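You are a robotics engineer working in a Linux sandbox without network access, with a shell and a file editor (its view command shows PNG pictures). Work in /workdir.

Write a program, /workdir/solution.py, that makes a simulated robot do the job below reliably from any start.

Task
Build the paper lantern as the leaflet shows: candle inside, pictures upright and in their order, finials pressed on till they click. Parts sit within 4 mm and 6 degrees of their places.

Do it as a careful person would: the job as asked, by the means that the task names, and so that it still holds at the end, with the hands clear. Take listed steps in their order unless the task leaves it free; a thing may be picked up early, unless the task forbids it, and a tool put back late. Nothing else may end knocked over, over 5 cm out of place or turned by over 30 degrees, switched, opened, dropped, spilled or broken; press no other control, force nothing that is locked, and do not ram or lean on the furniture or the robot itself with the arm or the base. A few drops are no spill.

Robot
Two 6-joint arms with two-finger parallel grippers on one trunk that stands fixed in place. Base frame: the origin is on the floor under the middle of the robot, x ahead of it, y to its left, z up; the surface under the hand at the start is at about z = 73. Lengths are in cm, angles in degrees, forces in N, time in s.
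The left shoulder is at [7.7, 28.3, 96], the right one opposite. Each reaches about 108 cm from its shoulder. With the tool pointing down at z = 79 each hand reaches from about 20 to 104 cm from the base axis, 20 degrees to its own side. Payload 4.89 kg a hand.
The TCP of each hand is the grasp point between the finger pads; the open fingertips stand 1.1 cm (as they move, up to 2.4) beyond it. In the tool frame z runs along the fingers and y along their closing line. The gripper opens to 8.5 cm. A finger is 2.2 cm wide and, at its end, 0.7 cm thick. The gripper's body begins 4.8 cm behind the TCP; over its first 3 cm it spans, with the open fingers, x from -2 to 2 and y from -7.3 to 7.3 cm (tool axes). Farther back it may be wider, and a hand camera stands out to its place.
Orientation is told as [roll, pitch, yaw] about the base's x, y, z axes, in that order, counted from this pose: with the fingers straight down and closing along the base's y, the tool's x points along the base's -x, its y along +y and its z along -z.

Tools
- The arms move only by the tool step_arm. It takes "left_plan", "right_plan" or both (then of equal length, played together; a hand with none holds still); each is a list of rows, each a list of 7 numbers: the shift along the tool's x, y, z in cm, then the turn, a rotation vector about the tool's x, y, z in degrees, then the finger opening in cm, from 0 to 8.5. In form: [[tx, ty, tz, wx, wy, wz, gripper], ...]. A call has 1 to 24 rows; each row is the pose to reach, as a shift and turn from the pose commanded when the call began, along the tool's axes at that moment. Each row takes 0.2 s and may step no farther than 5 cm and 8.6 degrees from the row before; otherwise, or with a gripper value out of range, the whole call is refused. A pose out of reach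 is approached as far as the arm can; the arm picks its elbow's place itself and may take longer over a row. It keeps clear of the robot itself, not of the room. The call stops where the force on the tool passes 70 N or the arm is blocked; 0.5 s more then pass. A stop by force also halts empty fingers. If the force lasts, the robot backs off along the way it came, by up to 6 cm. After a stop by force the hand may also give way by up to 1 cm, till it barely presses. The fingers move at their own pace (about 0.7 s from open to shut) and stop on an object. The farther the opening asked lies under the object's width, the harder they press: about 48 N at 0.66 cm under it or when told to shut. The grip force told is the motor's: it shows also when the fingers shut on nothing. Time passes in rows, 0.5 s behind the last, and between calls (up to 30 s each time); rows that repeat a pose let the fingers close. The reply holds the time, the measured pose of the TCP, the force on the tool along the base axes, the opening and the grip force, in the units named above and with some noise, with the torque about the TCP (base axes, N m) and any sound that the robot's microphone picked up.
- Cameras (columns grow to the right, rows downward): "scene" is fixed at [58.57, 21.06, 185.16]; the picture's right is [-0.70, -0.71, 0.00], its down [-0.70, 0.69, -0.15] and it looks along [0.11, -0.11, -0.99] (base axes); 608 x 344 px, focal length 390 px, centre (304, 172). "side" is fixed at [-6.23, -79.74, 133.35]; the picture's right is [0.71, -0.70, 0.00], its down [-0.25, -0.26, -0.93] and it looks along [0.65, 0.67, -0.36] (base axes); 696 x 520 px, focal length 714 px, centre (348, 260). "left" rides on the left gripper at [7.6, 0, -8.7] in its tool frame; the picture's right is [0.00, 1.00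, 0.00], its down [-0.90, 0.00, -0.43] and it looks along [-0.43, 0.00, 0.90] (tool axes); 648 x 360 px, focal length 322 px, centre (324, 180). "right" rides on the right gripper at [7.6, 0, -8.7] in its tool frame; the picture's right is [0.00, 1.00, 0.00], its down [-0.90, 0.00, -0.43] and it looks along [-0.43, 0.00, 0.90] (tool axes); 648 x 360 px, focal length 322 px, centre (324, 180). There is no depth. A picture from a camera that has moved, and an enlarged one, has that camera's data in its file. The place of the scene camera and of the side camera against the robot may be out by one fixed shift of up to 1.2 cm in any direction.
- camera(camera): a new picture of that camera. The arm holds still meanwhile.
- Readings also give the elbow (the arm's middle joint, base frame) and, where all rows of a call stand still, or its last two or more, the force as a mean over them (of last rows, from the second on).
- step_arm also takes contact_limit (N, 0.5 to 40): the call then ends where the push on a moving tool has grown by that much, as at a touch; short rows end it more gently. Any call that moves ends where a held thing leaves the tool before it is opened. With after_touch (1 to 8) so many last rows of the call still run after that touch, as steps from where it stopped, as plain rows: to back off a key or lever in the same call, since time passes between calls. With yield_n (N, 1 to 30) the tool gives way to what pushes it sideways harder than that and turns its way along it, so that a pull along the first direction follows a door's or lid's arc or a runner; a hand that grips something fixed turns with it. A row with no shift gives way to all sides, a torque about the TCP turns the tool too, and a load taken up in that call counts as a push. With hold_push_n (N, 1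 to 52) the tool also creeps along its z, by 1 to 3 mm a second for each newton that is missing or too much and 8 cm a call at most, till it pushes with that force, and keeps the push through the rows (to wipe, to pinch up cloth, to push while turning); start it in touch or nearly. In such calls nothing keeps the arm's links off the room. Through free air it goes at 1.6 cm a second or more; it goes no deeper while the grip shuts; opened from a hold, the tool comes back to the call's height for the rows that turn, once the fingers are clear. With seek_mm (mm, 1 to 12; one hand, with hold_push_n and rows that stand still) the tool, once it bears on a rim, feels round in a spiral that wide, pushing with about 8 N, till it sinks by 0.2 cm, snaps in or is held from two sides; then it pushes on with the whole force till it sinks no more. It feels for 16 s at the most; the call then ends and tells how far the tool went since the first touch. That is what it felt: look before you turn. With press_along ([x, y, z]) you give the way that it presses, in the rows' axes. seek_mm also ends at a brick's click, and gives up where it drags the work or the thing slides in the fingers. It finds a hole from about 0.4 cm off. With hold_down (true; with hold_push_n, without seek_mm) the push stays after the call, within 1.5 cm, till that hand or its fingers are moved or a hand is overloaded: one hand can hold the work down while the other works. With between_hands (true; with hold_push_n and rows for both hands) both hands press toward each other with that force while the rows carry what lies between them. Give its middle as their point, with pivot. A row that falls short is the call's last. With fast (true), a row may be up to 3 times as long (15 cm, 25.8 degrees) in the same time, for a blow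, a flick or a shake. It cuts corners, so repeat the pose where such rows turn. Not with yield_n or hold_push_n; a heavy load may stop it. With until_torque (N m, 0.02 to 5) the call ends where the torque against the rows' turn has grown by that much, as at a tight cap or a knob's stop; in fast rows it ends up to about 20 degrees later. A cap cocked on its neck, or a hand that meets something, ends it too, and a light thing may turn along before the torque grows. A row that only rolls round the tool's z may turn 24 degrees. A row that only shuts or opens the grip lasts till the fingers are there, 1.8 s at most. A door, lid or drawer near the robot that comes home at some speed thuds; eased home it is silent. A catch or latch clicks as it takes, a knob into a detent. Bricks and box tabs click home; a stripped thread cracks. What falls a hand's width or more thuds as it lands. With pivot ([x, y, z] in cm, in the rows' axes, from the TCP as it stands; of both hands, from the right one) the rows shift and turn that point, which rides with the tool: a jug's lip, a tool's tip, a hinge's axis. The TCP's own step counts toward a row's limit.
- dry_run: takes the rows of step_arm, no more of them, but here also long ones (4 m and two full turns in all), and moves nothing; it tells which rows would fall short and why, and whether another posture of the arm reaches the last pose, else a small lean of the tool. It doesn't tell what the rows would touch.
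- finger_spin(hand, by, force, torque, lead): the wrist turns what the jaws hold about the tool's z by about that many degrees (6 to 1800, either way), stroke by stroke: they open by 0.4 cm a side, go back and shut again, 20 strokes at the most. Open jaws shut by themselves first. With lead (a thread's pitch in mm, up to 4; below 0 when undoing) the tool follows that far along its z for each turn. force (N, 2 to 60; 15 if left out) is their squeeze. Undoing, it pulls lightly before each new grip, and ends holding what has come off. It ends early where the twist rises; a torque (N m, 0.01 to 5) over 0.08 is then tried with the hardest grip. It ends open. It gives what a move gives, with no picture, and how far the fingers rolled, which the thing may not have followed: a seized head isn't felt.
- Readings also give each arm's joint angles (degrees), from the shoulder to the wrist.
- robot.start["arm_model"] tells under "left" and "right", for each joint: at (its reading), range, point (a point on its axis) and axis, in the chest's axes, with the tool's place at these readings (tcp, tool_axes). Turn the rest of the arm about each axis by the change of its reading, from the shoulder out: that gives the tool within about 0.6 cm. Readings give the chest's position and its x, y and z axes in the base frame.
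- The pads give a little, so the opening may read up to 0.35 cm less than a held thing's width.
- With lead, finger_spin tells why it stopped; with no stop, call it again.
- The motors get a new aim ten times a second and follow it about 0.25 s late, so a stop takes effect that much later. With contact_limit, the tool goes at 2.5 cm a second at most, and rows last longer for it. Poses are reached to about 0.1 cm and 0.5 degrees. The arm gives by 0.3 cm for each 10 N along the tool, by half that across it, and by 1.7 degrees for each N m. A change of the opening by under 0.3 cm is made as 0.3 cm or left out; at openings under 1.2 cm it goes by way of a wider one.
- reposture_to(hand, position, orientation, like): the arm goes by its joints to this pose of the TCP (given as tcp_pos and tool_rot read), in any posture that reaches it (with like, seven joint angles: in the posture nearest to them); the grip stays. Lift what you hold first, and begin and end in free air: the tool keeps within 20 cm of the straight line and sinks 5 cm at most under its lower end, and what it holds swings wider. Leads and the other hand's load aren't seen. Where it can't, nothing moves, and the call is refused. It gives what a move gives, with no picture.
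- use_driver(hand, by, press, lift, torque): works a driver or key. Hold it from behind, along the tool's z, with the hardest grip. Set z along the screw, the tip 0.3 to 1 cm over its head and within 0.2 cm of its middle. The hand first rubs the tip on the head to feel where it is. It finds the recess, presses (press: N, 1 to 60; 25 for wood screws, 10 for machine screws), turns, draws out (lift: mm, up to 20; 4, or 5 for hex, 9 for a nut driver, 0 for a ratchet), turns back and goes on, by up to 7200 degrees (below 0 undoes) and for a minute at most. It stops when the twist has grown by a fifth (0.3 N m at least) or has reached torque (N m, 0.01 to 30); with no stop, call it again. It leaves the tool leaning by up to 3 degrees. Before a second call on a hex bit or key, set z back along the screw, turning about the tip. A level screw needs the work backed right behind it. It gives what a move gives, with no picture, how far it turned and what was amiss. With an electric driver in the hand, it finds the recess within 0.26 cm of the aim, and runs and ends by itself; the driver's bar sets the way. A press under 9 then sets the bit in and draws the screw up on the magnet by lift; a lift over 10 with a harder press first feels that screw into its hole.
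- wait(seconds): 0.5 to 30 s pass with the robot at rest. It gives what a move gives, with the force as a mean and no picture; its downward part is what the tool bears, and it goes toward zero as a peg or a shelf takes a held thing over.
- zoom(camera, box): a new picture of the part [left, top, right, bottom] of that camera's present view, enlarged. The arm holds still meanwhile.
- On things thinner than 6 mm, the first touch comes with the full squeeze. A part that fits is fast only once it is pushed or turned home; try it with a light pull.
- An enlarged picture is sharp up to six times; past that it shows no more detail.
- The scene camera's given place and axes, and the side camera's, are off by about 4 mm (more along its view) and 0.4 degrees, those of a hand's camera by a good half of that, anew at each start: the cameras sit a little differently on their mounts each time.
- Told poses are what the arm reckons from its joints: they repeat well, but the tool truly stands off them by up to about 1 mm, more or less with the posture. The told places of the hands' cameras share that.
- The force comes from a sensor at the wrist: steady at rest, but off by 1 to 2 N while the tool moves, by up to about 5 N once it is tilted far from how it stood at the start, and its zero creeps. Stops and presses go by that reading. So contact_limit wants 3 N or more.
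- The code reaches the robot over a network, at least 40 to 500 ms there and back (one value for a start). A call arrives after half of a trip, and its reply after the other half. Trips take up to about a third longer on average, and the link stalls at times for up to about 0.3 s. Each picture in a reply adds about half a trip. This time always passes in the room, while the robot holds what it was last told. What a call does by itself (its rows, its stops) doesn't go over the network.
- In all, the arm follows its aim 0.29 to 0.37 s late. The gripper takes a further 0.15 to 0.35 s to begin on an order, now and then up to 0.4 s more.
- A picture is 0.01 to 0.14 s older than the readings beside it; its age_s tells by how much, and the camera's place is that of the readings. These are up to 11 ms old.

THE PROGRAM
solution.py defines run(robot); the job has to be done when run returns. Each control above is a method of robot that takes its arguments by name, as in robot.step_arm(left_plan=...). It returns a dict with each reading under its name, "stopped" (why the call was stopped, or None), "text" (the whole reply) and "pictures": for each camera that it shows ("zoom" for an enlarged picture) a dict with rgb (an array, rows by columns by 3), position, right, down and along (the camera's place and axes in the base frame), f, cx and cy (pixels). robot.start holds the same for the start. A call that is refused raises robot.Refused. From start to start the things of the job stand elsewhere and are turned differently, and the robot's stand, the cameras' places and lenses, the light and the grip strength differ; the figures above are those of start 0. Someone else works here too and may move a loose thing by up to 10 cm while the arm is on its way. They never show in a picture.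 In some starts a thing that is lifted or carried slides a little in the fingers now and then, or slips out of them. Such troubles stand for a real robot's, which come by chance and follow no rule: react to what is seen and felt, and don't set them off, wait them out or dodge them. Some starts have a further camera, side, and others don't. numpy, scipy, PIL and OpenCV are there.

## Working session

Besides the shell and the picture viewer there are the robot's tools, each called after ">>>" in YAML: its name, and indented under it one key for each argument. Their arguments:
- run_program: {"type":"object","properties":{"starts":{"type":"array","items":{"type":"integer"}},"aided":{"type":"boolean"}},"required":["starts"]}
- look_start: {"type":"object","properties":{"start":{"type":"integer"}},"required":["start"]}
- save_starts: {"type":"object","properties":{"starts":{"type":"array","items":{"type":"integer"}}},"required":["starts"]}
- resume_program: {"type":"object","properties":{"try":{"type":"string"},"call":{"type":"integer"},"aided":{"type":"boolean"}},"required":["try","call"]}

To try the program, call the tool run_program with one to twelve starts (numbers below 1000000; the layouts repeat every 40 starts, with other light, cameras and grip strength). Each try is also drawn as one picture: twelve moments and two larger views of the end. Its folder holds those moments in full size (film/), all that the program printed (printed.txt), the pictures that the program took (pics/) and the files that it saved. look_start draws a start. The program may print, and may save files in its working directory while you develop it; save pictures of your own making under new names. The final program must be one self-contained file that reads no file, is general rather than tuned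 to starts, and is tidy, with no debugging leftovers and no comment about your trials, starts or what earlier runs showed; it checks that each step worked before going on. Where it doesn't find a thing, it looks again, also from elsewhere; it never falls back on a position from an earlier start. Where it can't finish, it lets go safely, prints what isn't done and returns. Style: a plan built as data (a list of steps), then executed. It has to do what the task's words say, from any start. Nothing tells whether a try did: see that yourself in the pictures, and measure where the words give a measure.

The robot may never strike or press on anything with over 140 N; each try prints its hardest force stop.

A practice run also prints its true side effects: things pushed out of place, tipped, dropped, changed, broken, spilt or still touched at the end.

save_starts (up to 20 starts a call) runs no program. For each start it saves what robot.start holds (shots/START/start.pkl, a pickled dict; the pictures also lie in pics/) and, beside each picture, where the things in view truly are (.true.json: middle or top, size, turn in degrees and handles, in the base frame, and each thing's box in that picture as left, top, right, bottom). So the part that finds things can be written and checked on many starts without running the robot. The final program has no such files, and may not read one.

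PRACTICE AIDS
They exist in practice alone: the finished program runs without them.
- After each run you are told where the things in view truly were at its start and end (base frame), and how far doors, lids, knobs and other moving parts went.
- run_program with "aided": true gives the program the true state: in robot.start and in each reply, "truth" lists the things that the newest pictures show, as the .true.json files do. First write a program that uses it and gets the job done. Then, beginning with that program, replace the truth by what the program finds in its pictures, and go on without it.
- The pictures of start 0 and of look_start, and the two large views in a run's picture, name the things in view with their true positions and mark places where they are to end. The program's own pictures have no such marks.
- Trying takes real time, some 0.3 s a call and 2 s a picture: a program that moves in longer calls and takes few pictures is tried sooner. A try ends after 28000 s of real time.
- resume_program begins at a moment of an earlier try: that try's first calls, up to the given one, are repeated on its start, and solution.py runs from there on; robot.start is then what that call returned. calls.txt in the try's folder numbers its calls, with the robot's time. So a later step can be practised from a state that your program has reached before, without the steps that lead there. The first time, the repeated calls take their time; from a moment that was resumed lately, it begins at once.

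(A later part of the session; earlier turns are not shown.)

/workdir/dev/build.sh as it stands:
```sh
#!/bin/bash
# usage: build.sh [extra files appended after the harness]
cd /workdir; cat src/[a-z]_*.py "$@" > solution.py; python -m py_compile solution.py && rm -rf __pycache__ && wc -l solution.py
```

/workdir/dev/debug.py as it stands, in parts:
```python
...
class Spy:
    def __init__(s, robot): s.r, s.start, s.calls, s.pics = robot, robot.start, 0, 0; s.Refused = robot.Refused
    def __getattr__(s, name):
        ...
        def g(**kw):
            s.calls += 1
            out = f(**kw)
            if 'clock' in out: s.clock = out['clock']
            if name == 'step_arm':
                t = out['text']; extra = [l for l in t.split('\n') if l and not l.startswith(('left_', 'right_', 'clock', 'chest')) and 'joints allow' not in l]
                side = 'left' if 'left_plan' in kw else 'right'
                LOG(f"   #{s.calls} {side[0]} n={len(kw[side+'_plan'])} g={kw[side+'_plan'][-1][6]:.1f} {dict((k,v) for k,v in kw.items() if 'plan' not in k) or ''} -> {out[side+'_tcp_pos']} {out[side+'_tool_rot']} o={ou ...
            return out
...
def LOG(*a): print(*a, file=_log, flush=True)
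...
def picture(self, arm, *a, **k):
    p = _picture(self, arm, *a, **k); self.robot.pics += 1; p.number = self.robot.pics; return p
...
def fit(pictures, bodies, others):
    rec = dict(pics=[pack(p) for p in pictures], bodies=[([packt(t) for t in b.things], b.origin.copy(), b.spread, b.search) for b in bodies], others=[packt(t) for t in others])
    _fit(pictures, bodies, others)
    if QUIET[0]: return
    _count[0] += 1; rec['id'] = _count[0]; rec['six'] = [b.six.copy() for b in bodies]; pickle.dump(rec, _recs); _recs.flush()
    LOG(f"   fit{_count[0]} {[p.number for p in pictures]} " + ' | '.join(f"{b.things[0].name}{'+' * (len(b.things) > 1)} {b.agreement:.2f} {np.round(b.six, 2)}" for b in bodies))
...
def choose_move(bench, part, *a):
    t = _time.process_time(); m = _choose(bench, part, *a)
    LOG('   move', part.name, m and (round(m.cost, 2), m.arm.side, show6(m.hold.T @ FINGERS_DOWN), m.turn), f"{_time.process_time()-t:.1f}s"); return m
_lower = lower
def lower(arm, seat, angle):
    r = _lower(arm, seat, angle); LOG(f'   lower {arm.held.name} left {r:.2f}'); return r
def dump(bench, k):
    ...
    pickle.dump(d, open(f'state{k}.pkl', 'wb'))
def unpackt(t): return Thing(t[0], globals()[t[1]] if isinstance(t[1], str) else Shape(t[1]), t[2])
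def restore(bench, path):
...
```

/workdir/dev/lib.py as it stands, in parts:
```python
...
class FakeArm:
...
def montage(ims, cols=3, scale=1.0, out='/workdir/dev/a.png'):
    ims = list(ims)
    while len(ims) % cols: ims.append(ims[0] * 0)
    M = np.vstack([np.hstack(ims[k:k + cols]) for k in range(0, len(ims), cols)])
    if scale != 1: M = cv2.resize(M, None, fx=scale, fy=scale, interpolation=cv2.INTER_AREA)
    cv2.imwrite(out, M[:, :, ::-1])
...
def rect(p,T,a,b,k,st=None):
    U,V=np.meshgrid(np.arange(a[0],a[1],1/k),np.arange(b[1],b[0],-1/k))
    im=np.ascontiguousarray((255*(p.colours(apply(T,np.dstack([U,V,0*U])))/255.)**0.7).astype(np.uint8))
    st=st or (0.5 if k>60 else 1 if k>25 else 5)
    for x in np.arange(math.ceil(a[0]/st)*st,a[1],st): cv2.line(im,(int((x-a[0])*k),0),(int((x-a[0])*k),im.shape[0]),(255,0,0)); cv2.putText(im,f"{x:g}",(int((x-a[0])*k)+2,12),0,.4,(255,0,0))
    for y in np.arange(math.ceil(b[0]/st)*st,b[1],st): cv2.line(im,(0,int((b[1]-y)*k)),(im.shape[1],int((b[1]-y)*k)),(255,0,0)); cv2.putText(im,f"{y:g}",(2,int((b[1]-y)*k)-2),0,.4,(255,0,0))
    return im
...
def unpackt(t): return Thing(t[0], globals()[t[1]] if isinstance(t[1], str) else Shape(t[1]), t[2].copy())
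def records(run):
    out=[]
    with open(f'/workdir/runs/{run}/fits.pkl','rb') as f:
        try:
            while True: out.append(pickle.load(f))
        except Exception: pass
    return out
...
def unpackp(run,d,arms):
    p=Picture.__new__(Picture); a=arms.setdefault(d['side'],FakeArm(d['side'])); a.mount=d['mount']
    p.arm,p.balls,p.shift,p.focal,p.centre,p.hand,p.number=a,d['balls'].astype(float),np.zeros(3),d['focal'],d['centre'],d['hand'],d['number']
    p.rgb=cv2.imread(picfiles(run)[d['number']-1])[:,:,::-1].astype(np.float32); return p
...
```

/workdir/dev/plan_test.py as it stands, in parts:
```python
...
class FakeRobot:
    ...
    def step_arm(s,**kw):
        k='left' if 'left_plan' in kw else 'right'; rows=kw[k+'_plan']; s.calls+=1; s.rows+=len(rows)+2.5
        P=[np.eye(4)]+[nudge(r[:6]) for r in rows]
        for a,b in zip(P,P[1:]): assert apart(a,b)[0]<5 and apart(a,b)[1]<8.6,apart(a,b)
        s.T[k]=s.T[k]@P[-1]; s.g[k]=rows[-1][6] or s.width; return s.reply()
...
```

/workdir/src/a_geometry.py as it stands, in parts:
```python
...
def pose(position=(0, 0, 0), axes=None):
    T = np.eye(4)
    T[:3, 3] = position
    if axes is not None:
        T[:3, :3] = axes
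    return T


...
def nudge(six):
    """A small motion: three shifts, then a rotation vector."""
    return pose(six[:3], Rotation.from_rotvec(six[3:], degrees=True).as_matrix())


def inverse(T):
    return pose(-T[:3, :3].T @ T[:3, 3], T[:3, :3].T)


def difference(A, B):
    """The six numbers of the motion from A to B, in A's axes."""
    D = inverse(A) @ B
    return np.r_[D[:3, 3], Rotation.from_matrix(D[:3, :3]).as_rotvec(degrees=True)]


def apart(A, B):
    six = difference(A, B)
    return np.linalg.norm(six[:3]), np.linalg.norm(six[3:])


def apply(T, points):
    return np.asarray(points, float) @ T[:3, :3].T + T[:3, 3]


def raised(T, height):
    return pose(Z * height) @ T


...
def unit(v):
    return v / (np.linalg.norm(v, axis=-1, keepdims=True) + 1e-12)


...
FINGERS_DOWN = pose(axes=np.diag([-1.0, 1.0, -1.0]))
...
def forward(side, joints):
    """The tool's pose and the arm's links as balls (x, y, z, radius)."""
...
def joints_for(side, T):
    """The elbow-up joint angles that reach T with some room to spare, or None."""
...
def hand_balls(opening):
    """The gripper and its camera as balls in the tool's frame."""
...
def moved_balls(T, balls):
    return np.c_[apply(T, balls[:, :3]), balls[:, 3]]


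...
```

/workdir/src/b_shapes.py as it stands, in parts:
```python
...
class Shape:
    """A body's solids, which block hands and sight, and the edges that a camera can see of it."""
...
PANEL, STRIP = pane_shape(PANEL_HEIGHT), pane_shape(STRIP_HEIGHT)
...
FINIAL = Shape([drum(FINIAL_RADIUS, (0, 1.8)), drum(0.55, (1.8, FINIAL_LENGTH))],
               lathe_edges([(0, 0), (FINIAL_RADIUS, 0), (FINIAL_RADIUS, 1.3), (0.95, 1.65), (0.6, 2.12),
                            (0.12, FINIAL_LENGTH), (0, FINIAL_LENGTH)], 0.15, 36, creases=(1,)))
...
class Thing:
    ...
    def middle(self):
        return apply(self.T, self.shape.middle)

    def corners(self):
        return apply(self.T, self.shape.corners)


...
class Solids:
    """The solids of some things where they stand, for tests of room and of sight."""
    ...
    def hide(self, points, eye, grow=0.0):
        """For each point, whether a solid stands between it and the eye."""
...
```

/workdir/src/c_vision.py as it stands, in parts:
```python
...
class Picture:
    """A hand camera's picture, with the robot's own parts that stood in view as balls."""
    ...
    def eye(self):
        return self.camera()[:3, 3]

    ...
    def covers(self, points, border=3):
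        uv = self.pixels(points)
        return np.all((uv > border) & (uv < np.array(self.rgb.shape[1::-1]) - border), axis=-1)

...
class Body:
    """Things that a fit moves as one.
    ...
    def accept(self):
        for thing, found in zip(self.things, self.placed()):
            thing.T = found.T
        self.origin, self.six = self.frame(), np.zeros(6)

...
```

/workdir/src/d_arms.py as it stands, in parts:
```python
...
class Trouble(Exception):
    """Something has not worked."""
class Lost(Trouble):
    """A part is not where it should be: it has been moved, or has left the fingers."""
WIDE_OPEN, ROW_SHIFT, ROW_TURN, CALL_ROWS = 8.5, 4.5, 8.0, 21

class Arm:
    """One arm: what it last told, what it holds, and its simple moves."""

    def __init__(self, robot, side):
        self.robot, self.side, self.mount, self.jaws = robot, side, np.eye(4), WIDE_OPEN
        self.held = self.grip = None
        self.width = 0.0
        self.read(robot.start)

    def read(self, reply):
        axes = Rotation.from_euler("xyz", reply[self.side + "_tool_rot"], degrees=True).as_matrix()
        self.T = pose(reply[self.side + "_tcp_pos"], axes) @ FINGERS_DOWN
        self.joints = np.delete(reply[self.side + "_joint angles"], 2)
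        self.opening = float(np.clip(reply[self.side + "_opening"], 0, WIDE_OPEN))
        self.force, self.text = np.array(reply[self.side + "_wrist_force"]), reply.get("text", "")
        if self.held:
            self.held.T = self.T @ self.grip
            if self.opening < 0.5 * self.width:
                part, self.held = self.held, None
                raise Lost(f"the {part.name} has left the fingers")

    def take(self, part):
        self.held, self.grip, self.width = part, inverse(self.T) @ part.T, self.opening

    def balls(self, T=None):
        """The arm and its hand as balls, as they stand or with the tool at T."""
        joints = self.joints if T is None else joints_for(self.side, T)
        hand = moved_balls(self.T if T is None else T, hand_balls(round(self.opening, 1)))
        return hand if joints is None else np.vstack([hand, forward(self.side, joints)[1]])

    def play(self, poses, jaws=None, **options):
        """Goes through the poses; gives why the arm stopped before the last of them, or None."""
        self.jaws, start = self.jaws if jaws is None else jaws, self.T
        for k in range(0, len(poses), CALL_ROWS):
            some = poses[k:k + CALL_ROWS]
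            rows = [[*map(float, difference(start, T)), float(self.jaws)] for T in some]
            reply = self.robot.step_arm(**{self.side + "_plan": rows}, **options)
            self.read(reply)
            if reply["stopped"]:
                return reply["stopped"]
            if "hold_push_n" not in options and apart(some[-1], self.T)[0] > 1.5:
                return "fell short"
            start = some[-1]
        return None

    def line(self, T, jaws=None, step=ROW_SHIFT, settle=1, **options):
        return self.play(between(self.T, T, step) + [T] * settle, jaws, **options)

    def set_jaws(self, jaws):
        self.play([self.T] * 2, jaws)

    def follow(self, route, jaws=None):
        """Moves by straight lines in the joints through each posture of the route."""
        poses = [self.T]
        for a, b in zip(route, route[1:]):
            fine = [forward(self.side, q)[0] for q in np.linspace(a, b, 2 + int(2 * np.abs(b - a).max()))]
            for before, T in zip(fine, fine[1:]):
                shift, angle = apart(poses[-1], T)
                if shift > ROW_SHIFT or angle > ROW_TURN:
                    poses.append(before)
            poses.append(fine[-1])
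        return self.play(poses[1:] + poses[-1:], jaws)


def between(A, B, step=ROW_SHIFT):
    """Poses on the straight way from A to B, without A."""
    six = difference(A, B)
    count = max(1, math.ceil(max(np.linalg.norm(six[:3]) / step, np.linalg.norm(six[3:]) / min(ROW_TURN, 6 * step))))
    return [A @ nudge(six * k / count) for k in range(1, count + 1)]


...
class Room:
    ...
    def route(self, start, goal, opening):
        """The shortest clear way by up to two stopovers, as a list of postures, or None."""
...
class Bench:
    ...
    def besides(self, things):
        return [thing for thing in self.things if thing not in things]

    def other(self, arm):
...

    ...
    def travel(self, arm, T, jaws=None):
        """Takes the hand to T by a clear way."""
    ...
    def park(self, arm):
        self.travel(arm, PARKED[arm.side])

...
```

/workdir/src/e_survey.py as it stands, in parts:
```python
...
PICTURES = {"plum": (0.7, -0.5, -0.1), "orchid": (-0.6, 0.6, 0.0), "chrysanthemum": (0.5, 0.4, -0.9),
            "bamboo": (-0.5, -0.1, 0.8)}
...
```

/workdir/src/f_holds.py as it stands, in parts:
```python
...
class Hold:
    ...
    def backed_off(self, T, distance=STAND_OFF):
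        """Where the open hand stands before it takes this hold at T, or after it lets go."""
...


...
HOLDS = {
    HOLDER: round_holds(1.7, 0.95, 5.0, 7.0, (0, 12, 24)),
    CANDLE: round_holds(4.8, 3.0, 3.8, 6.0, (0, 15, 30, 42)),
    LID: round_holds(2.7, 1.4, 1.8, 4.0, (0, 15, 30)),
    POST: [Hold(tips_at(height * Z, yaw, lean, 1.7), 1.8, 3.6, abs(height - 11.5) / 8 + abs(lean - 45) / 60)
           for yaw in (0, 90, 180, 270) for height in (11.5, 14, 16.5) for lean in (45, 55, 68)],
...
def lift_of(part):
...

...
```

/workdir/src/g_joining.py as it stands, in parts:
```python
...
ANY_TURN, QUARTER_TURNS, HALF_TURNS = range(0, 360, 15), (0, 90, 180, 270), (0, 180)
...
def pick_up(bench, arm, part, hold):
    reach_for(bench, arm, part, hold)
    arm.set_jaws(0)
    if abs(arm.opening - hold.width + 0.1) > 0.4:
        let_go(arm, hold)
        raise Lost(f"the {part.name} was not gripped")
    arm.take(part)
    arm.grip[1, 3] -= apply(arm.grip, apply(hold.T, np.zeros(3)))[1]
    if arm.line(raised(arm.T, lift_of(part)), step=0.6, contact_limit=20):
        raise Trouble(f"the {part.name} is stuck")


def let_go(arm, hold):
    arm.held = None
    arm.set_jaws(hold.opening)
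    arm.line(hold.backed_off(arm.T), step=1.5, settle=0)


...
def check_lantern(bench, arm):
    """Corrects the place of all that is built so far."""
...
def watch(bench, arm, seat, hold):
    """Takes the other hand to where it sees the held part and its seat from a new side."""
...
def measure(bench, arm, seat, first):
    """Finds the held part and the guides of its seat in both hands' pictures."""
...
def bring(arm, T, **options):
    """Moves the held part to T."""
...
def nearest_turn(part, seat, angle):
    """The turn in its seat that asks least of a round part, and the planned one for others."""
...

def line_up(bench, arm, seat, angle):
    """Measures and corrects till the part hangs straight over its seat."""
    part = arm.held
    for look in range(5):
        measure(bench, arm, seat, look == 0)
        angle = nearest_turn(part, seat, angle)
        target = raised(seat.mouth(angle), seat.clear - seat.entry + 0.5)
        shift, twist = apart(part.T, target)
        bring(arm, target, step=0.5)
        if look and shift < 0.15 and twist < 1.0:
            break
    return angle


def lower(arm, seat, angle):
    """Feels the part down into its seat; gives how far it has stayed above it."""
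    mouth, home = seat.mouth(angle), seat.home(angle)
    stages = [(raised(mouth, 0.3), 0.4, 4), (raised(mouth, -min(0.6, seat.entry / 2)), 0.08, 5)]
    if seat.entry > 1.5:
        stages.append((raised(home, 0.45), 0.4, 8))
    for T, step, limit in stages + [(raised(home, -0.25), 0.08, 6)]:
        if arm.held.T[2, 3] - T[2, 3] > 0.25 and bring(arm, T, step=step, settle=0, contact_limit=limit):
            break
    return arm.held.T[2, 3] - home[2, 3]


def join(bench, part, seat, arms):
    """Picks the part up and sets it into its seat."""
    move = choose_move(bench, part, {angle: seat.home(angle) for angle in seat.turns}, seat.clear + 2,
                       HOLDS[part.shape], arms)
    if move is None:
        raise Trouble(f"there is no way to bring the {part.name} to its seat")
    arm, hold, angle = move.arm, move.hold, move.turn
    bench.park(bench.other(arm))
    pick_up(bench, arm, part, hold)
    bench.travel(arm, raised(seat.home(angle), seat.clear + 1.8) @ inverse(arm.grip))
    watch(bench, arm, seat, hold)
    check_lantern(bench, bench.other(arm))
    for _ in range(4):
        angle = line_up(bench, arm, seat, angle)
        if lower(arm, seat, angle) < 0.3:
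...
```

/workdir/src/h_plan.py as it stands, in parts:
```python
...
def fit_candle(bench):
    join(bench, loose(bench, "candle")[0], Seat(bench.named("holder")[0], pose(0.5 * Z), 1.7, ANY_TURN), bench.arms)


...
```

View /workdir/dev/a.png

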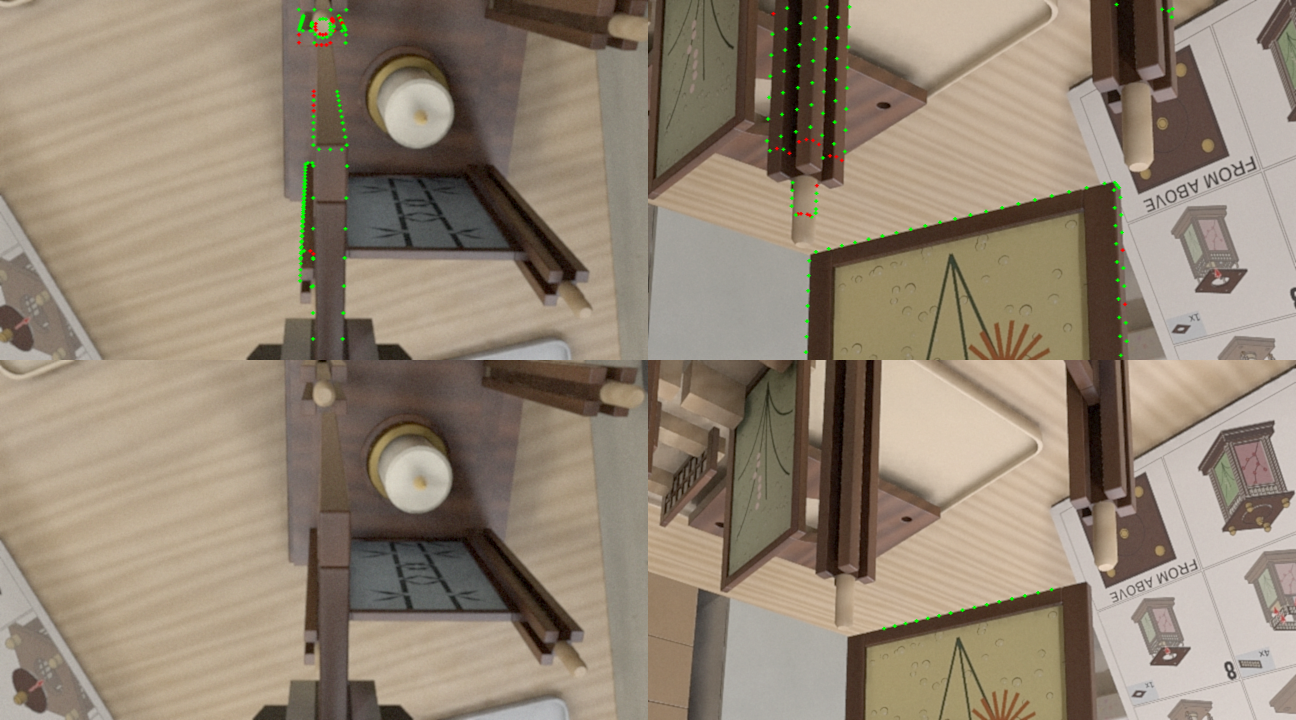

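```bash
cd /workdir; cat > dev/t6.py <<'EOF'
exec(open('/workdir/dev/lib.py').read())
for run,ks in (('011_start23',(80,85,87,91)),('011_start0',None)):
    R=[r for r in records(run) if r['id']]
    for r in ([x for x in R if x['id'] in ks] if ks else R[-16::4]):
        print(run,r['id'],[f"{abs(np.linalg.det(b[0][0][2][:3,:3])-1):.1e}" for b in r['bodies']])
EOF
python dev/t6.py; cat dev/lay.py; python - <<'EOF'
import json,glob
for n in range(0,40,3):
    T={}
    for f in glob.glob(f'/workdir/shots/{n}/pics/*.true.json')+glob.glob(f'/workdir/shots/{n}/*.true.json'):
        d=json.load(open(f)); d=d if isinstance(d,list) else d.get('things',d)
        for t in d:
            if 'panel' in t.get('name',''): T[t['name'][:4]]=t
    print(n,[(k,v.get('turn',v.get('turn_deg',v))) for k,v in T.items()] if n else T)
EOF
```

```text
011_start23 80 ['3.8e-15', '7.9e-04', '5.3e-04']
011_start23 85 ['6.7e-16', '6.3e-03', '2.1e-03']
011_start23 87 ['5.6e-16', '5.5e-02', '1.9e-02']
011_start23 91 ['1.1e-15', '7.8e-01', '7.8e-01']
011_start0 99 ['4.4e-16', '7.9e-03', '2.6e-03']
011_start0 103 ['8.9e-16', '8.0e-03', '6.0e-04']
011_start0 107 ['8.9e-16', '9.0e-01', '5.0e-02']
011_start0 111 ['3.8e-15', '5.9e+00', '5.0e+01']
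import json,glob,pickle,numpy as np
def truth(n):
    out={}
    for f in glob.glob(f'/workdir/shots/{n}/pics/*.true.json'):
        d=json.load(open(f))
        d=d if isinstance(d,list) else d.get('things',d)
        for t in d:
            key=(t['name'],tuple(np.round(t['centre'],1)))
            out[key]=t
    return list(out.values())
if __name__=='__main__':
  for n in range(40):
    T=truth(n)
    s=pickle.load(open(f'/workdir/shots/{n}/start.pkl','rb'))
    def g(nm): return [t for t in T if t['name'].startswith(nm)]
    def f(t): return '(%.0f,%.0f|%.0f)'%(t['centre'][0],t['centre'][1],t.get('yaw',0))
    ps=sorted(g('lantern post'),key=lambda t:t['centre'][1])
    print(n,'side' in s['pictures'],'pl',*map(f,g('lantern plinth')),'posts',f(ps[0]),f(ps[-1]),'chr',*map(f,g('chrys')),'fr',*map(f,g('top')),'h',*map(f,g('candle holder')),'c',*map(f,g('battery')),'L',np.round(s['left_tcp_pos']),'R',np.round(s['right_tcp_pos']))
0 {'plum': {'name': 'plum panel', 'centre': [72.3, -15.5, 80.1], 'size': [10.0, 0.5, 13.4], 'yaw': -90.0, 'tilt': 1, 'foot_top_z': [73.4, 86.8]}, 'orch': {'name': 'orchid panel', 'centre': [80.3, -15.5, 80.1], 'size': [10.0, 0.5, 13.4], 'yaw': -90.0, 'tilt': 1, 'foot_top_z': [73.4, 86.8], 'box': [0, 278, 9, 287]}, 'chry': {'name': 'chrysanthemum panel', 'centre': [68.3, -15.6, 80.1], 'size': [10.0, 0.5, 13.4], 'yaw': -90.0, 'tilt': 1, 'foot_top_z': [73.4, 86.8]}, 'bamb': {'name': 'bamboo panel', 'centre': [76.3, -15.5, 80.1], 'size': [10.0, 0.5, 13.4], 'yaw': -90.0, 'tilt': 1, 'foot_top_z': [73.4, 86.8]}}
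3 [('plum', {'name': 'plum panel', 'centre': [70.6, -20.0, 80.1], 'size': [10.0, 0.5, 13.4], 'yaw': -92.0, 'tilt': 1, 'foot_top_z': [73.4, 86.8]}), ('orch', {'name': 'orchid panel', 'centre': [78.6, -20.3, 80.1], 'size': [10.0, 0.5, 13.4], 'yaw': -92.0, 'tilt': 1, 'foot_top_z': [73.4, 86.8]}), ('chry', {'name': 'chrysanthemum panel', 'centre': [66.6, -19.9, 80.1], 'size': [10.0, 0.5, 13.4], 'yaw': -92.0, 'tilt': 1, 'foot_top_z': [73.4, 86.8]}), ('bamb', {'name': 'bamboo panel', 'centre': [74.6, -20.2, 80.1], 'size': [10.0, 0.5, 13.4], 'yaw': -92.0, 'tilt': 1, 'foot_top_z': [73.4, 86.8]})]
6 [('plum', {'name': 'plum panel', 'centre': [73.6, -4.5, 80.1], 'size': [10.0, 0.5, 13.4], 'yaw': -98.0, 'tilt': 1, 'foot_top_z': [73.4, 86.8], 'box': [0, 224, 30, 249]}), ('orch', {'name': 'orchid panel', 'centre': [81.6, -5.6, 80.1], 'size': [10.0, 0.5, 13.4], 'yaw': -98.0, 'tilt': 1, 'foot_top_z': [73.4, 86.8], 'box': [0, 264, 42, 304]}), ('chry', {'name': 'chrysanthemum panel', 'centre': [69.7, -4.0, 80.1], 'size': [10.0, 0.5, 13.4], 'yaw': -98.0, 'tilt': 1, 'foot_top_z': [73.4, 86.8], 'box': [0, 202, 23, 220]}), ('bamb', {'name': 'bamboo panel', 'centre': [77.6, -5.0, 80.1], 'size': [10.0, 0.5, 13.4], 'yaw': -98.0, 'tilt': 1, 'foot_top_z': [73.4, 86.8], 'box': [0, 245, 36, 277]})]
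9 [('plum', {'name': 'plum panel', 'centre': [72.9, -15.9, 80.1], 'size': [10.0, 0.5, 13.4], 'yaw': -91.0, 'tilt': 1, 'foot_top_z': [73.4, 86.8], 'box': [0, 234, 93, 297]}), ('orch', {'name': 'orchid panel', 'centre': [80.9, -16.0, 80.1], 'size': [10.0, 0.5, 13.4], 'yaw': -91.0, 'tilt': 1, 'foot_top_z': [73.4, 86.8], 'box': [0, 271, 106, 335]}), ('chry', {'name': 'chrysanthemum panel', 'centre': [68.9, -15.8, 80.1], 'size': [10.0, 0.5, 13.4], 'yaw': -91.0, 'tilt': 1, 'foot_top_z': [73.4, 86.8], 'box': [0, 213, 87, 273]}), ('bamb', {'name': 'bamboo panel', 'centre': [76.9, -16.0, 80.1], 'size': [10.0, 0.5, 13.4], 'yaw': -91.0, 'tilt': 1, 'foot_top_z': [73.4, 86.8], 'box': [0, 253, 100, 318]})]
12 [('plum', {'name': 'plum panel', 'centre': [69.8, -34.5, 80.1], 'size': [10.0, 0.5, 13.4], 'yaw': -88.0, 'tilt': 1, 'foot_top_z': [73.4, 86.8], 'box': [0, 197, 23, 213]}), ('orch', {'name': 'orchid panel', 'centre': [77.8, -34.3, 80.1], 'size': [10.0, 0.5, 13.4], 'yaw': -88.0, 'tilt': 1, 'foot_top_z': [73.4, 86.8], 'box': [0, 241, 44, 279]}), ('chry', {'name': 'chrysanthemum panel', 'centre': [65.8, -34.6, 80.1], 'size': [10.0, 0.5, 13.4], 'yaw': -88.0, 'tilt': 1, 'foot_top_z': [73.4, 86.8], 'box': [0, 172, 10, 180]}), ('bamb', {'name': 'bamboo panel', 'centre': [73.8, -34.4, 80.1], 'size': [10.0, 0.5, 13.4], 'yaw': -88.0, 'tilt': 1, 'foot_top_z': [73.4, 86.8], 'box': [0, 220, 34, 246]})]
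15 [('plum', {'name': 'plum panel', 'centre': [71.9, -16.8, 80.1], 'size': [10.0, 0.5, 13.4], 'yaw': -99.0, 'tilt': 1, 'foot_top_z': [73.4, 86.8], 'box': [0, 183, 41, 215]}), ('orch', {'name': 'orchid panel', 'centre': [79.8, -18.1, 80.1], 'size': [10.0, 0.5, 13.4], 'yaw': -99.0, 'tilt': 1, 'foot_top_z': [73.4, 86.8], 'box': [0, 236, 53, 281]}), ('chry', {'name': 'chrysanthemum panel', 'centre': [67.9, -16.2, 80.1], 'size': [10.0, 0.5, 13.4], 'yaw': -99.0, 'tilt': 1, 'foot_top_z': [73.4, 86.8], 'box': [0, 156, 34, 180]}), ('bamb', {'name': 'bamboo panel', 'centre': [75.8, -17.5, 80.1], 'size': [10.0, 0.5, 13.4], 'yaw': -99.0, 'tilt': 1, 'foot_top_z': [73.4, 86.8], 'box': [0, 210, 47, 249]})]
18 [('plum', {'name': 'plum panel', 'centre': [76.7, -11.0, 80.1], 'size': [10.0, 0.5, 13.4], 'yaw': -85.0, 'tilt': 1, 'foot_top_z': [73.4, 86.8], 'box': [0, 212, 46, 247]}), ('orch', {'name': 'orchid panel', 'centre': [84.6, -10.4, 80.1], 'size': [10.0, 0.5, 13.4], 'yaw': -85.0, 'tilt': 1, 'foot_top_z': [73.4, 86.8], 'box': [0, 257, 69, 325]}), ('chry', {'name': 'chrysanthemum panel', 'centre': [72.7, -11.4, 80.1], 'size': [10.0, 0.5, 13.4], 'yaw': -85.0, 'tilt': 1, 'foot_top_z': [73.4, 86.8], 'box': [0, 186, 32, 208]}), ('bamb', {'name': 'bamboo panel', 'centre': [80.6, -10.7, 80.1], 'size': [10.0, 0.5, 13.4], 'yaw': -85.0, 'tilt': 1, 'foot_top_z': [73.4, 86.8], 'box': [0, 235, 58, 285]})]
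21 [('plum', {'name': 'plum panel', 'centre': [68.8, -17.2, 80.1], 'size': [10.0, 0.5, 13.4], 'yaw': -87.0, 'tilt': 1, 'foot_top_z': [73.4, 86.8]}), ('orch', {'name': 'orchid panel', 'centre': [76.8, -16.8, 80.1], 'size': [10.0, 0.5, 13.4], 'yaw': -87.0, 'tilt': 1, 'foot_top_z': [73.4, 86.8]}), ('chry', {'name': 'chrysanthemum panel', 'centre': [64.8, -17.4, 80.1], 'size': [10.0, 0.5, 13.4], 'yaw': -87.0, 'tilt': 1, 'foot_top_z': [73.4, 86.8]}), ('bamb', {'name': 'bamboo panel', 'centre': [72.8, -17.0, 80.1], 'size': [10.0, 0.5, 13.4], 'yaw': -87.0, 'tilt': 1, 'foot_top_z': [73.4, 86.8]})]
24 [('plum', {'name': 'plum panel', 'centre': [72.5, -20.9, 80.1], 'size': [10.0, 0.5, 13.4], 'yaw': -96.0, 'tilt': 1, 'foot_top_z': [73.4, 86.8]}), ('orch', {'name': 'orchid panel', 'centre': [80.5, -21.7, 80.1], 'size': [10.0, 0.5, 13.4], 'yaw': -96.0, 'tilt': 1, 'foot_top_z': [73.4, 86.8]}), ('chry', {'name': 'chrysanthemum panel', 'centre': [68.6, -20.4, 80.1], 'size': [10.0, 0.5, 13.4], 'yaw': -96.0, 'tilt': 1, 'foot_top_z': [73.4, 86.8]}), ('bamb', {'name': 'bamboo panel', 'centre': [76.5, -21.3, 80.1], 'size': [10.0, 0.5, 13.4], 'yaw': -96.0, 'tilt': 1, 'foot_top_z': [73.4, 86.8]})]
27 [('plum', {'name': 'plum panel', 'centre': [70.2, -15.6, 80.1], 'size': [10.0, 0.5, 13.4], 'yaw': -82.0, 'tilt': 1, 'foot_top_z': [73.4, 86.8]}), ('orch', {'name': 'orchid panel', 'centre': [78.1, -14.5, 80.1], 'size': [10.0, 0.5, 13.4], 'yaw': -82.0, 'tilt': 1, 'foot_top_z': [73.4, 86.8]}), ('chry', {'name': 'chrysanthemum panel', 'centre': [66.2, -16.2, 80.1], 'size': [10.0, 0.5, 13.4], 'yaw': -82.0, 'tilt': 1, 'foot_top_z': [73.4, 86.8]}), ('bamb', {'name': 'bamboo panel', 'centre': [74.1, -15.1, 80.1], 'size': [10.0, 0.5, 13.4], 'yaw': -82.0, 'tilt': 1, 'foot_top_z': [73.4, 86.8]})]
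30 [('plum', {'name': 'plum panel', 'centre': [78.0, -19.5, 80.1], 'size': [10.0, 0.5, 13.4], 'yaw': -106.0, 'tilt': 1, 'foot_top_z': [73.4, 86.8]}), ('orch', {'name': 'orchid panel', 'centre': [85.7, -21.7, 80.1], 'size': [10.0, 0.5, 13.4], 'yaw': -106.0, 'tilt': 1, 'foot_top_z': [73.4, 86.8]}), ('chry', {'name': 'chrysanthemum panel', 'centre': [74.1, -18.4, 80.1], 'size': [10.0, 0.5, 13.4], 'yaw': -106.0, 'tilt': 1, 'foot_top_z': [73.4, 86.8]}), ('bamb', {'name': 'bamboo panel', 'centre': [81.8, -20.6, 80.1], 'size': [10.0, 0.5, 13.4], 'yaw': -106.0, 'tilt': 1, 'foot_top_z': [73.4, 86.8]})]
33 [('plum', {'name': 'plum panel', 'centre': [75.8, -20.4, 80.1], 'size': [10.0, 0.5, 13.4], 'yaw': -86.0, 'tilt': 1, 'foot_top_z': [73.4, 86.8], 'box': [0, 238, 86, 302]}), ('orch', {'name': 'orchid panel', 'centre': [83.8, -19.9, 80.1], 'size': [10.0, 0.5, 13.4], 'yaw': -86.0, 'tilt': 1, 'foot_top_z': [73.4, 86.8], 'box': [0, 274, 103, 336]}), ('chry', {'name': 'chrysanthemum panel', 'centre': [71.8, -20.7, 80.1], 'size': [10.0, 0.5, 13.4], 'yaw': -86.0, 'tilt': 1, 'foot_top_z': [73.4, 86.8], 'box': [0, 218, 77, 279]}), ('bamb', {'name': 'bamboo panel', 'centre': [79.8, -20.1, 80.1], 'size': [10.0, 0.5, 13.4], 'yaw': -86.0, 'tilt': 1, 'foot_top_z': [73.4, 86.8], 'box': [0, 257, 95, 324]})]
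36 [('plum', {'name': 'plum panel', 'centre': [81.5, -25.9, 80.1], 'size': [10.0, 0.5, 13.4], 'yaw': -95.0, 'tilt': 1, 'foot_top_z': [73.4, 86.8]}), ('orch', {'name': 'orchid panel', 'centre': [89.5, -26.6, 80.1], 'size': [10.0, 0.5, 13.4], 'yaw': -95.0, 'tilt': 1, 'foot_top_z': [73.4, 86.8]}), ('chry', {'name': 'chrysanthemum panel', 'centre': [77.5, -25.5, 80.1], 'size': [10.0, 0.5, 13.4], 'yaw': -95.0, 'tilt': 1, 'foot_top_z': [73.4, 86.8]}), ('bamb', {'name': 'bamboo panel', 'centre': [85.5, -26.2, 80.1], 'size': [10.0, 0.5, 13.4], 'yaw': -95.0, 'tilt': 1, 'foot_top_z': [73.4, 86.8]})]
39 [('plum', {'name': 'plum panel', 'centre': [70.4, -15.3, 80.1], 'size': [10.0, 0.5, 13.4], 'yaw': -87.0, 'tilt': 1, 'foot_top_z': [73.4, 86.8], 'box': [0, 198, 26, 216]}), ('orch', {'name': 'orchid panel', 'centre': [78.4, -14.9, 80.1], 'size': [10.0, 0.5, 13.4], 'yaw': -87.0, 'tilt': 1, 'foot_top_z': [73.4, 86.8], 'box': [0, 239, 47, 279]}), ('chry', {'name': 'chrysanthemum panel', 'centre': [66.4, -15.6, 80.1], 'size': [10.0, 0.5, 13.4], 'yaw': -87.0, 'tilt': 1, 'foot_top_z': [73.4, 86.8], 'box': [0, 175, 15, 185]}), ('bamb', {'name': 'bamboo panel', 'centre': [74.4, -15.1, 80.1], 'size': [10.0, 0.5, 13.4], 'yaw': -87.0, 'tilt': 1, 'foot_top_z': [73.4, 86.8], 'box': [0, 219, 37, 247]})]
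```

```bash
cd /workdir; cat > dev/t7.py <<'EOF'
exec(open('/workdir/dev/lib.py').read())
run='011_start0'; R=[r for r in records(run) if r['id']]
best={}
for r in R:
    if any(abs(np.linalg.det(t[2][:3,:3])-1)>0.01 for b in r['bodies'] for t in b[0]): continue
    things=[unpackt(t) for b in r['bodies'] for t in b[0]]+[unpackt(t) for t in r['others']]
    for d in r['pics']:
        p=Picture.__new__(Picture); p.arm=FakeArm(d['side']); p.arm.mount=d['mount']; p.shift=np.zeros(3); p.focal,p.centre,p.hand=d['focal'],d['centre'],d['hand']; p.rgb=np.zeros((360,648,3))
        for t in things:
            if t.shape is PANEL and t.name!='panel':
                s=np.sign((p.eye()-t.middle())@t.T[:3,1])
                P=apply(t.T,list(itertools.product(np.linspace(-4,4,6),[0.3*s],np.linspace(1,12.5,8))))
                ok=p.covers(P)&~Solids([o for o in things if o is not t]).hide(P,p.eye())
                sc=ok.mean()**2*abs(unit(p.eye()-t.middle())@t.T[:3,1])**0.5
                if sc>best.get((t.name,s),(0,))[0]: best[t.name,s]=(sc,d,t)
ims=[]
for s in (1,-1):
  for n in PICTURES:
    if (n+' panel',s) in best:
        sc,d,t=best[n+' panel',s]; p=unpackp(run,d,{})
        T=t.T@pose(axes=np.array([[-s,0,0],[0,0,1],[0,s,0]]).T)
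        im=rect(p,T,(-5,5),(0,13.4),22,st=50); cv2.putText(im,f'{n} {s}',(5,30),0,.5,(255,255,255)); ims.append(im)
    else: ims.append(np.zeros((295,220,3),np.uint8))
montage([cv2.resize(i,(220,295)) for i in ims],4)
EOF
python dev/t7.py; ls runs/00[3-9]*/pics | grep -c zoom; ls dev/*.png pics | head -30
```

```text
138
dev/a.png
dev/b.png
dev/m0.png
dev/m10.png
dev/m20.png
dev/m30.png

pics:
```

View /workdir/dev/a.png

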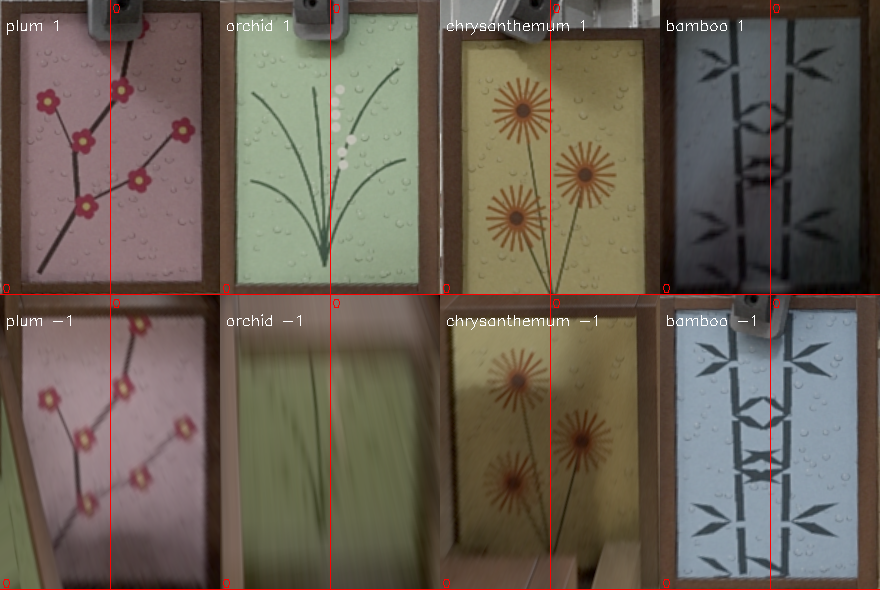

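```bash
cd /workdir; python - <<'EOF'
import re
def sub(f,a,b,n=1):
    s=open(f).read(); assert a in s,(f,a); open(f,'w').write(s.replace(a,b) if n==0 else s.replace(a,b,n))
sub('src/a_geometry.py','''def difference(A, B):''','''def rigid(T):
    """The pose without the rounding errors that its axes have gathered."""
    left, _, right = np.linalg.svd(T[:3, :3])
    return pose(T[:3, 3], left @ right)


def difference(A, B):''')
sub('src/c_vision.py','''            thing.T = found.T
''','''            thing.T = rigid(found.T)
''')
s=open('src/d_arms.py').read()
a=s.index('class Arm:'); b=s.index('def between(A, B')
s=s[:a]+'''class Arm:
    """One arm: what it last told, the pose it was last sent to, what it holds, and its simple moves."""

    def __init__(self, robot, side):
        self.robot, self.side, self.mount, self.jaws = robot, side, np.eye(4), WIDE_OPEN
        self.held = self.grip = None
        self.width = 0.0
        self.read(robot.start)
        self.aim = self.T

    def read(self, reply):
        axes = Rotation.from_euler("xyz", reply[self.side + "_tool_rot"], degrees=True).as_matrix()
        self.T = pose(reply[self.side + "_tcp_pos"], axes) @ FINGERS_DOWN
        self.joints = np.delete(reply[self.side + "_joint angles"], 2)
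        self.opening = float(np.clip(reply[self.side + "_opening"], 0, WIDE_OPEN))
        self.force, self.text = np.array(reply[self.side + "_wrist_force"]), reply.get("text", "")

    def take(self, part):
        self.held, self.grip, self.width = part, inverse(self.T) @ part.T, self.opening

    def carry_along(self):
        if self.held:
            self.held.T = self.T @ self.grip
            if self.opening < 0.5 * self.width:
                part, self.held = self.held, None
                raise Lost(f"the {part.name} has left the fingers")

    def balls(self, T=None):
        """The arm and its hand as balls, as they stand or with the tool at T."""
        joints = self.joints if T is None else joints_for(self.side, T)
        hand = moved_balls(self.T if T is None else T, hand_balls(round(self.opening, 1)))
        return hand if joints is None else np.vstack([hand, forward(self.side, joints)[1]])

    def play(self, poses, jaws=None, **options):
        """Goes through the poses; gives why the arm stopped before the last of them, or None."""
        self.jaws = self.jaws if jaws is None else jaws
        for k in range(0, len(poses), CALL_ROWS):
            path = [self.aim] + poses[k:k + CALL_ROWS]
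            rows = [[*map(float, difference(self.aim, T)), float(self.jaws)] for T in path[1:]]
            reply = self.robot.step_arm(**{self.side + "_plan": rows}, **options)
            self.read(reply)
            if reply["stopped"]:
                path = sorted((T for A, B in zip(path, path[1:]) for T in between(A, B, 0.04)),
                              key=lambda T: -np.linalg.norm(T[:3, 3] - self.T[:3, 3]))
            shift, angle = apart(path[-1], self.T)
            self.aim = rigid(path[-1]) if shift < 0.5 and angle < 2 else self.T
            self.carry_along()
            if reply["stopped"] or (shift > 1.5 and "hold_push_n" not in options):
                return reply["stopped"] or "fell short"
        return None

    def line(self, T, jaws=None, step=ROW_SHIFT, settle=1, **options):
        return self.play(between(self.aim, T, step) + [T] * settle, jaws, **options)

    def rise(self, height, **options):
        return self.line(raised(self.aim, height), **options)

    def set_jaws(self, jaws):
        self.play([self.aim] * 2, jaws)

    def follow(self, route, jaws=None):
        """Moves by straight lines in the joints through each posture of the route."""
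        poses = [self.aim]
        for a, b in zip(route, route[1:]):
            fine = [forward(self.side, q)[0] for q in np.linspace(a, b, 2 + int(2 * np.abs(b - a).max()))]
            for before, T in zip(fine, fine[1:]):
                shift, angle = apart(poses[-1], T)
                if shift > ROW_SHIFT or angle > ROW_TURN:
                    poses.append(before)
            poses.append(fine[-1])
        stopped = self.play(poses[1:] + poses[-1:], jaws)
        self.aim = self.aim @ nudge(0.2 * difference(self.aim, self.T))
        return stopped


'''+s[b:]
open('src/d_arms.py','w').write(s)
g='src/g_joining.py'
sub(g,"if arm.line(raised(arm.T, lift_of(part)), step=0.6, contact_limit=20):","if arm.rise(lift_of(part), step=0.6, contact_limit=20):")
sub(g,"arm.line(hold.backed_off(arm.T), step=1.5, settle=0)","arm.line(hold.backed_off(arm.aim), step=1.5, settle=0)")
s=open(g).read()
a=s.index('def line_up(')
s=s[:a]+'''def line_up(bench, arm, seat, angle):
    """Measures and corrects till the part hangs straight over its seat."""
    part = arm.held
    for look in range(5):
        measure(bench, arm, seat, look == 0)
        angle = nearest_turn(part, seat, angle)
        target = raised(seat.mouth(angle), seat.clear - seat.entry + 0.5)
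        shift, twist = apart(part.T, target)
        if look and shift < 0.25 and twist < 1.5:
            break
        bring(arm, target, step=0.5)
    return angle


def hover(arm, T):
    """Brings the held part's foot finely to T.  The arm stands a little off any aim, so it tries several."""
    shape, random = arm.held.shape, np.random.default_rng(0)
    foot = shape.corners[:4] * (X + Y)
    allowed = (0.07, 0.03) if shape in (PANEL, STRIP) else (0.05, 0.05)
    centre, tried = T, []
    for attempt in range(10):
        aim = centre @ nudge(min(attempt, 1) * random.uniform(-1, 1, 6) * (0.03, 0.03, 0, 0.4, 0.4, 0.1)) @ inverse(arm.grip)
        arm.line(aim, step=0.4)
        miss = (apply(inverse(T) @ arm.held.T, foot) - foot)[:, :2]
        tried.append((np.abs(miss / allowed).max(), aim))
        if tried[-1][0] < 1:
            return
        centre = centre @ nudge(-0.4 * difference(T, arm.held.T) * (1, 1, 0, 0, 0, 1))
    arm.line(min(tried, key=lambda pair: pair[0])[1], step=0.4)


def lower(arm, seat, angle, offset):
    """Feels the part down into its seat, entering with this offset; gives how far it has stayed above it."""
    mouth, home = seat.mouth(angle) @ pose(offset), seat.home(angle)
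    if bring(arm, raised(mouth, 0.35), step=0.4, settle=0, contact_limit=4) is None:
        hover(arm, raised(mouth, 0.35))
        hand = inverse(pose([*mouth[:2, 3], arm.held.T[2, 3]], mouth[:3, :3])) @ arm.aim
        stages = [(raised(mouth, -min(0.6, seat.entry / 2)), 0.08, 5), (raised(home, 0.45), 0.4, 8), (raised(home, -0.25), 0.08, 6)]
        for T, step, limit in stages:
            if arm.held.T[2, 3] - T[2, 3] > 0.25 and arm.line(T @ hand, step=step, settle=0, contact_limit=limit):
                break
    return arm.held.T[2, 3] - home[2, 3]


ENTRY_OFFSETS = [(0, 0, 0), (0, 0, 0), (0, 0.07, 0), (0, -0.07, 0), (0.09, 0, 0), (-0.09, 0, 0), (0, 0.14, 0), (0, -0.14, 0)]


def join(bench, part, seat, arms):
    """Picks the part up and sets it into its seat."""
    move = choose_move(bench, part, {angle: seat.home(angle) for angle in seat.turns}, seat.clear + 2,
                       HOLDS[part.shape], arms)
    if move is None:
        raise Trouble(f"there is no way to bring the {part.name} to its seat")
    arm, hold, angle = move.arm, move.hold, move.turn
    bench.park(bench.other(arm))
    pick_up(bench, arm, part, hold)
    bench.travel(arm, raised(seat.home(angle), seat.clear + 1.8) @ inverse(arm.grip))
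    watch(bench, arm, seat, hold)
    check_lantern(bench, bench.other(arm))
    for offset in ENTRY_OFFSETS:
        angle = line_up(bench, arm, seat, angle)
        left = lower(arm, seat, angle, offset)
        if left < (0.8 if part.shape is FINIAL else 0.3):
            break
        arm.rise(seat.clear + 0.5 - left, step=0.6)
    else:
        raise Trouble(f"the {part.name} does not go in")
    if part.shape is FINIAL:
        arm.play([arm.aim] * 8, hold_push_n=45, press_along=list(map(float, -arm.T[2, :3])))
    let_go(arm, hold)
    part.T = seat.home(angle)
    bench.built.append(part)
    body = Body([part], part.T, (0.3, 0.3, 0.3, 1, 1, 1), (0.2, 0.2, 0.5, 0, 0, 0))
    fit([bench.picture(bench.other(arm), part.corners(), 1.5)], [body], bench.besides([part]))
'''
open(g,'w').write(s)
sub('src/h_plan.py',"pose(0.5 * Z), 1.7, ANY_TURN","pose(0.6 * Z), 1.6, ANY_TURN")
d='dev/debug.py'
sub(d,'''def lower(arm, seat, angle):
    r = _lower(arm, seat, angle); LOG(f'   lower {arm.held.name} left {r:.2f}'); return r''','''def lower(arm, seat, angle, *a):
    r = _lower(arm, seat, angle, *a); LOG(f'   lower {arm.held.name} left {r:.2f} {a}'); return r
_hover = hover
def hover(arm, T):
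    c = arm.robot.calls; arm.robot.quiet = True
    try: _hover(arm, T)
    finally: arm.robot.quiet = False
    LOG(f'   hover {arm.robot.calls - c} calls', np.round(difference(T, arm.held.T), 2))''')
sub(d,"s.Refused = robot.Refused","s.Refused = robot.Refused; s.quiet = False")
sub(d,"if name == 'step_arm':","if name == 'step_arm' and not s.quiet:")
sub(d,"""{out['stopped'] or ''} {' '.join(extra)[:260]}")""","""{(out['stopped'] or '')[:60]} {' '.join(l for l in extra if l != out['stopped'] and not l.startswith('stopped in row'))[:300]}")""")
sub(d,"return Thing(t[0], globals()[t[1]] if isinstance(t[1], str) else Shape(t[1]), t[2])","return Thing(t[0], globals()[t[1]] if isinstance(t[1], str) else Shape(t[1]), rigid(t[2]))")
EOF
python - <<'EOF'
exec(open('/workdir/dev/lib.py').read())
print(PANEL.corners)
EOF
grep -n "stopped" runs/011_start0/log.txt | head -2 | cut -c1-500; cat runs/011_start0/calls.txt | head -5
```

```text
[[-5.   -0.25  0.  ]
 [-5.    0.25  0.  ]
 [ 5.   -0.25  0.  ]
 [ 5.    0.25  0.  ]
 [-5.   -0.25 13.4 ]
 [-5.    0.25 13.4 ]
 [ 5.   -0.25 13.4 ]
 [ 5.    0.25 13.4 ]]
101:   #75 l n=8 g=0.0 {'contact_limit': 6} -> [72.36, 5.33, 79.23] [0.5, -12.0, -19.5] o=4.96 F=[-1.0, -0.3, 1.1] stopped in row 8 (left hand): the force on the tool changed by as much as was asked; the commanded pose now lies on the row's line, as far along as the tool got stopped in row 8 (left hand): the force on the tool changed by as much as was asked; the commanded pose now lies on the row's line, as far along as the tool got
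125:   #99 l n=10 g=0.0 {'contact_limit': 6} -> [72.48, 5.31, 82.38] [0.1, -15.0, -19.7] o=3.72 F=[-0.1, -0.1, 0.9] stopped in row 10 (left hand): the force on the tool changed by as much as was asked; the commanded pose now lies on the row's line, as far along as the tool got stopped in row 10 (left hand): the force on the tool changed by as much as was asked; the commanded pose now lies on the row's line, as far along as the tool got
1 2.0 s step_arm
2 4.1 s step_arm
3 4.4 s camera
4 6.9 s step_arm
5 7.2 s camera
```

```bash
cd /workdir; python - <<'EOF'
f='src/d_arms.py'; s=open(f).read()
a='''            self.aim = rigid(path[-1]) if shift < 0.5 and angle < 2 else self.T
            self.carry_along()
            if reply["stopped"] or (shift > 1.5 and "hold_push_n" not in options):
'''
b='''            pushed = "hold_push_n" in options
            self.aim = self.T if pushed or shift > 0.5 or angle > 2 else rigid(path[-1])
            self.carry_along()
            if reply["stopped"] or (shift > 1.5 and not pushed):
'''
assert a in s; open(f,'w').write(s.replace(a,b))
EOF
sed -i 's/^def unpackt.*$//' dev/plan_test.py; python dev/plan_test.py runs/010_start13/world.pkl 2>&1 | tail -12; dev/build.sh dev/debug.py
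```

```text
lattice strip 3 1.0s 233 [ 77.22  11.16  89.33   0.     0.   174.25]
   move strip (np.float64(0.78), 'right', array([ -0.29,   0.  ,   4.46,   0.  , -12.  ,   0.  ]), 0) 0.3s
lattice strip 4 1.0s 250 [72.3  17.19 89.33  0.    0.   84.25]
   move frame (np.float64(0.87), 'right', array([ -0.42,  -5.42,   2.47,   0.  , -12.  ,  -0.  ]), 0) 0.0s
top frame 1.0s 267 [77.77 16.63 92.93  0.    0.   -5.75]
   move finial (np.float64(1.29), 'left', array([ -1.87,   0.  ,   2.45,   0.  ,  60.  , 180.  ]), 300) 0.2s
finial 1 0.9s 285 [ 82.69  10.61  93.93   0.     0.   -60.  ]
   move finial (np.float64(1.14), 'left', array([ -1.87,   0.  ,   2.45,   0.  ,  60.  , 180.  ]), 255) 0.2s
finial 2 1.2s 303 [  83.79   21.56   93.93    0.      0.   -105.  ]
   move finial None 0.0s
TROUBLE finial 3 there is no way to bring the finial to its seat
621.9000000000001
1763 solution.py
```

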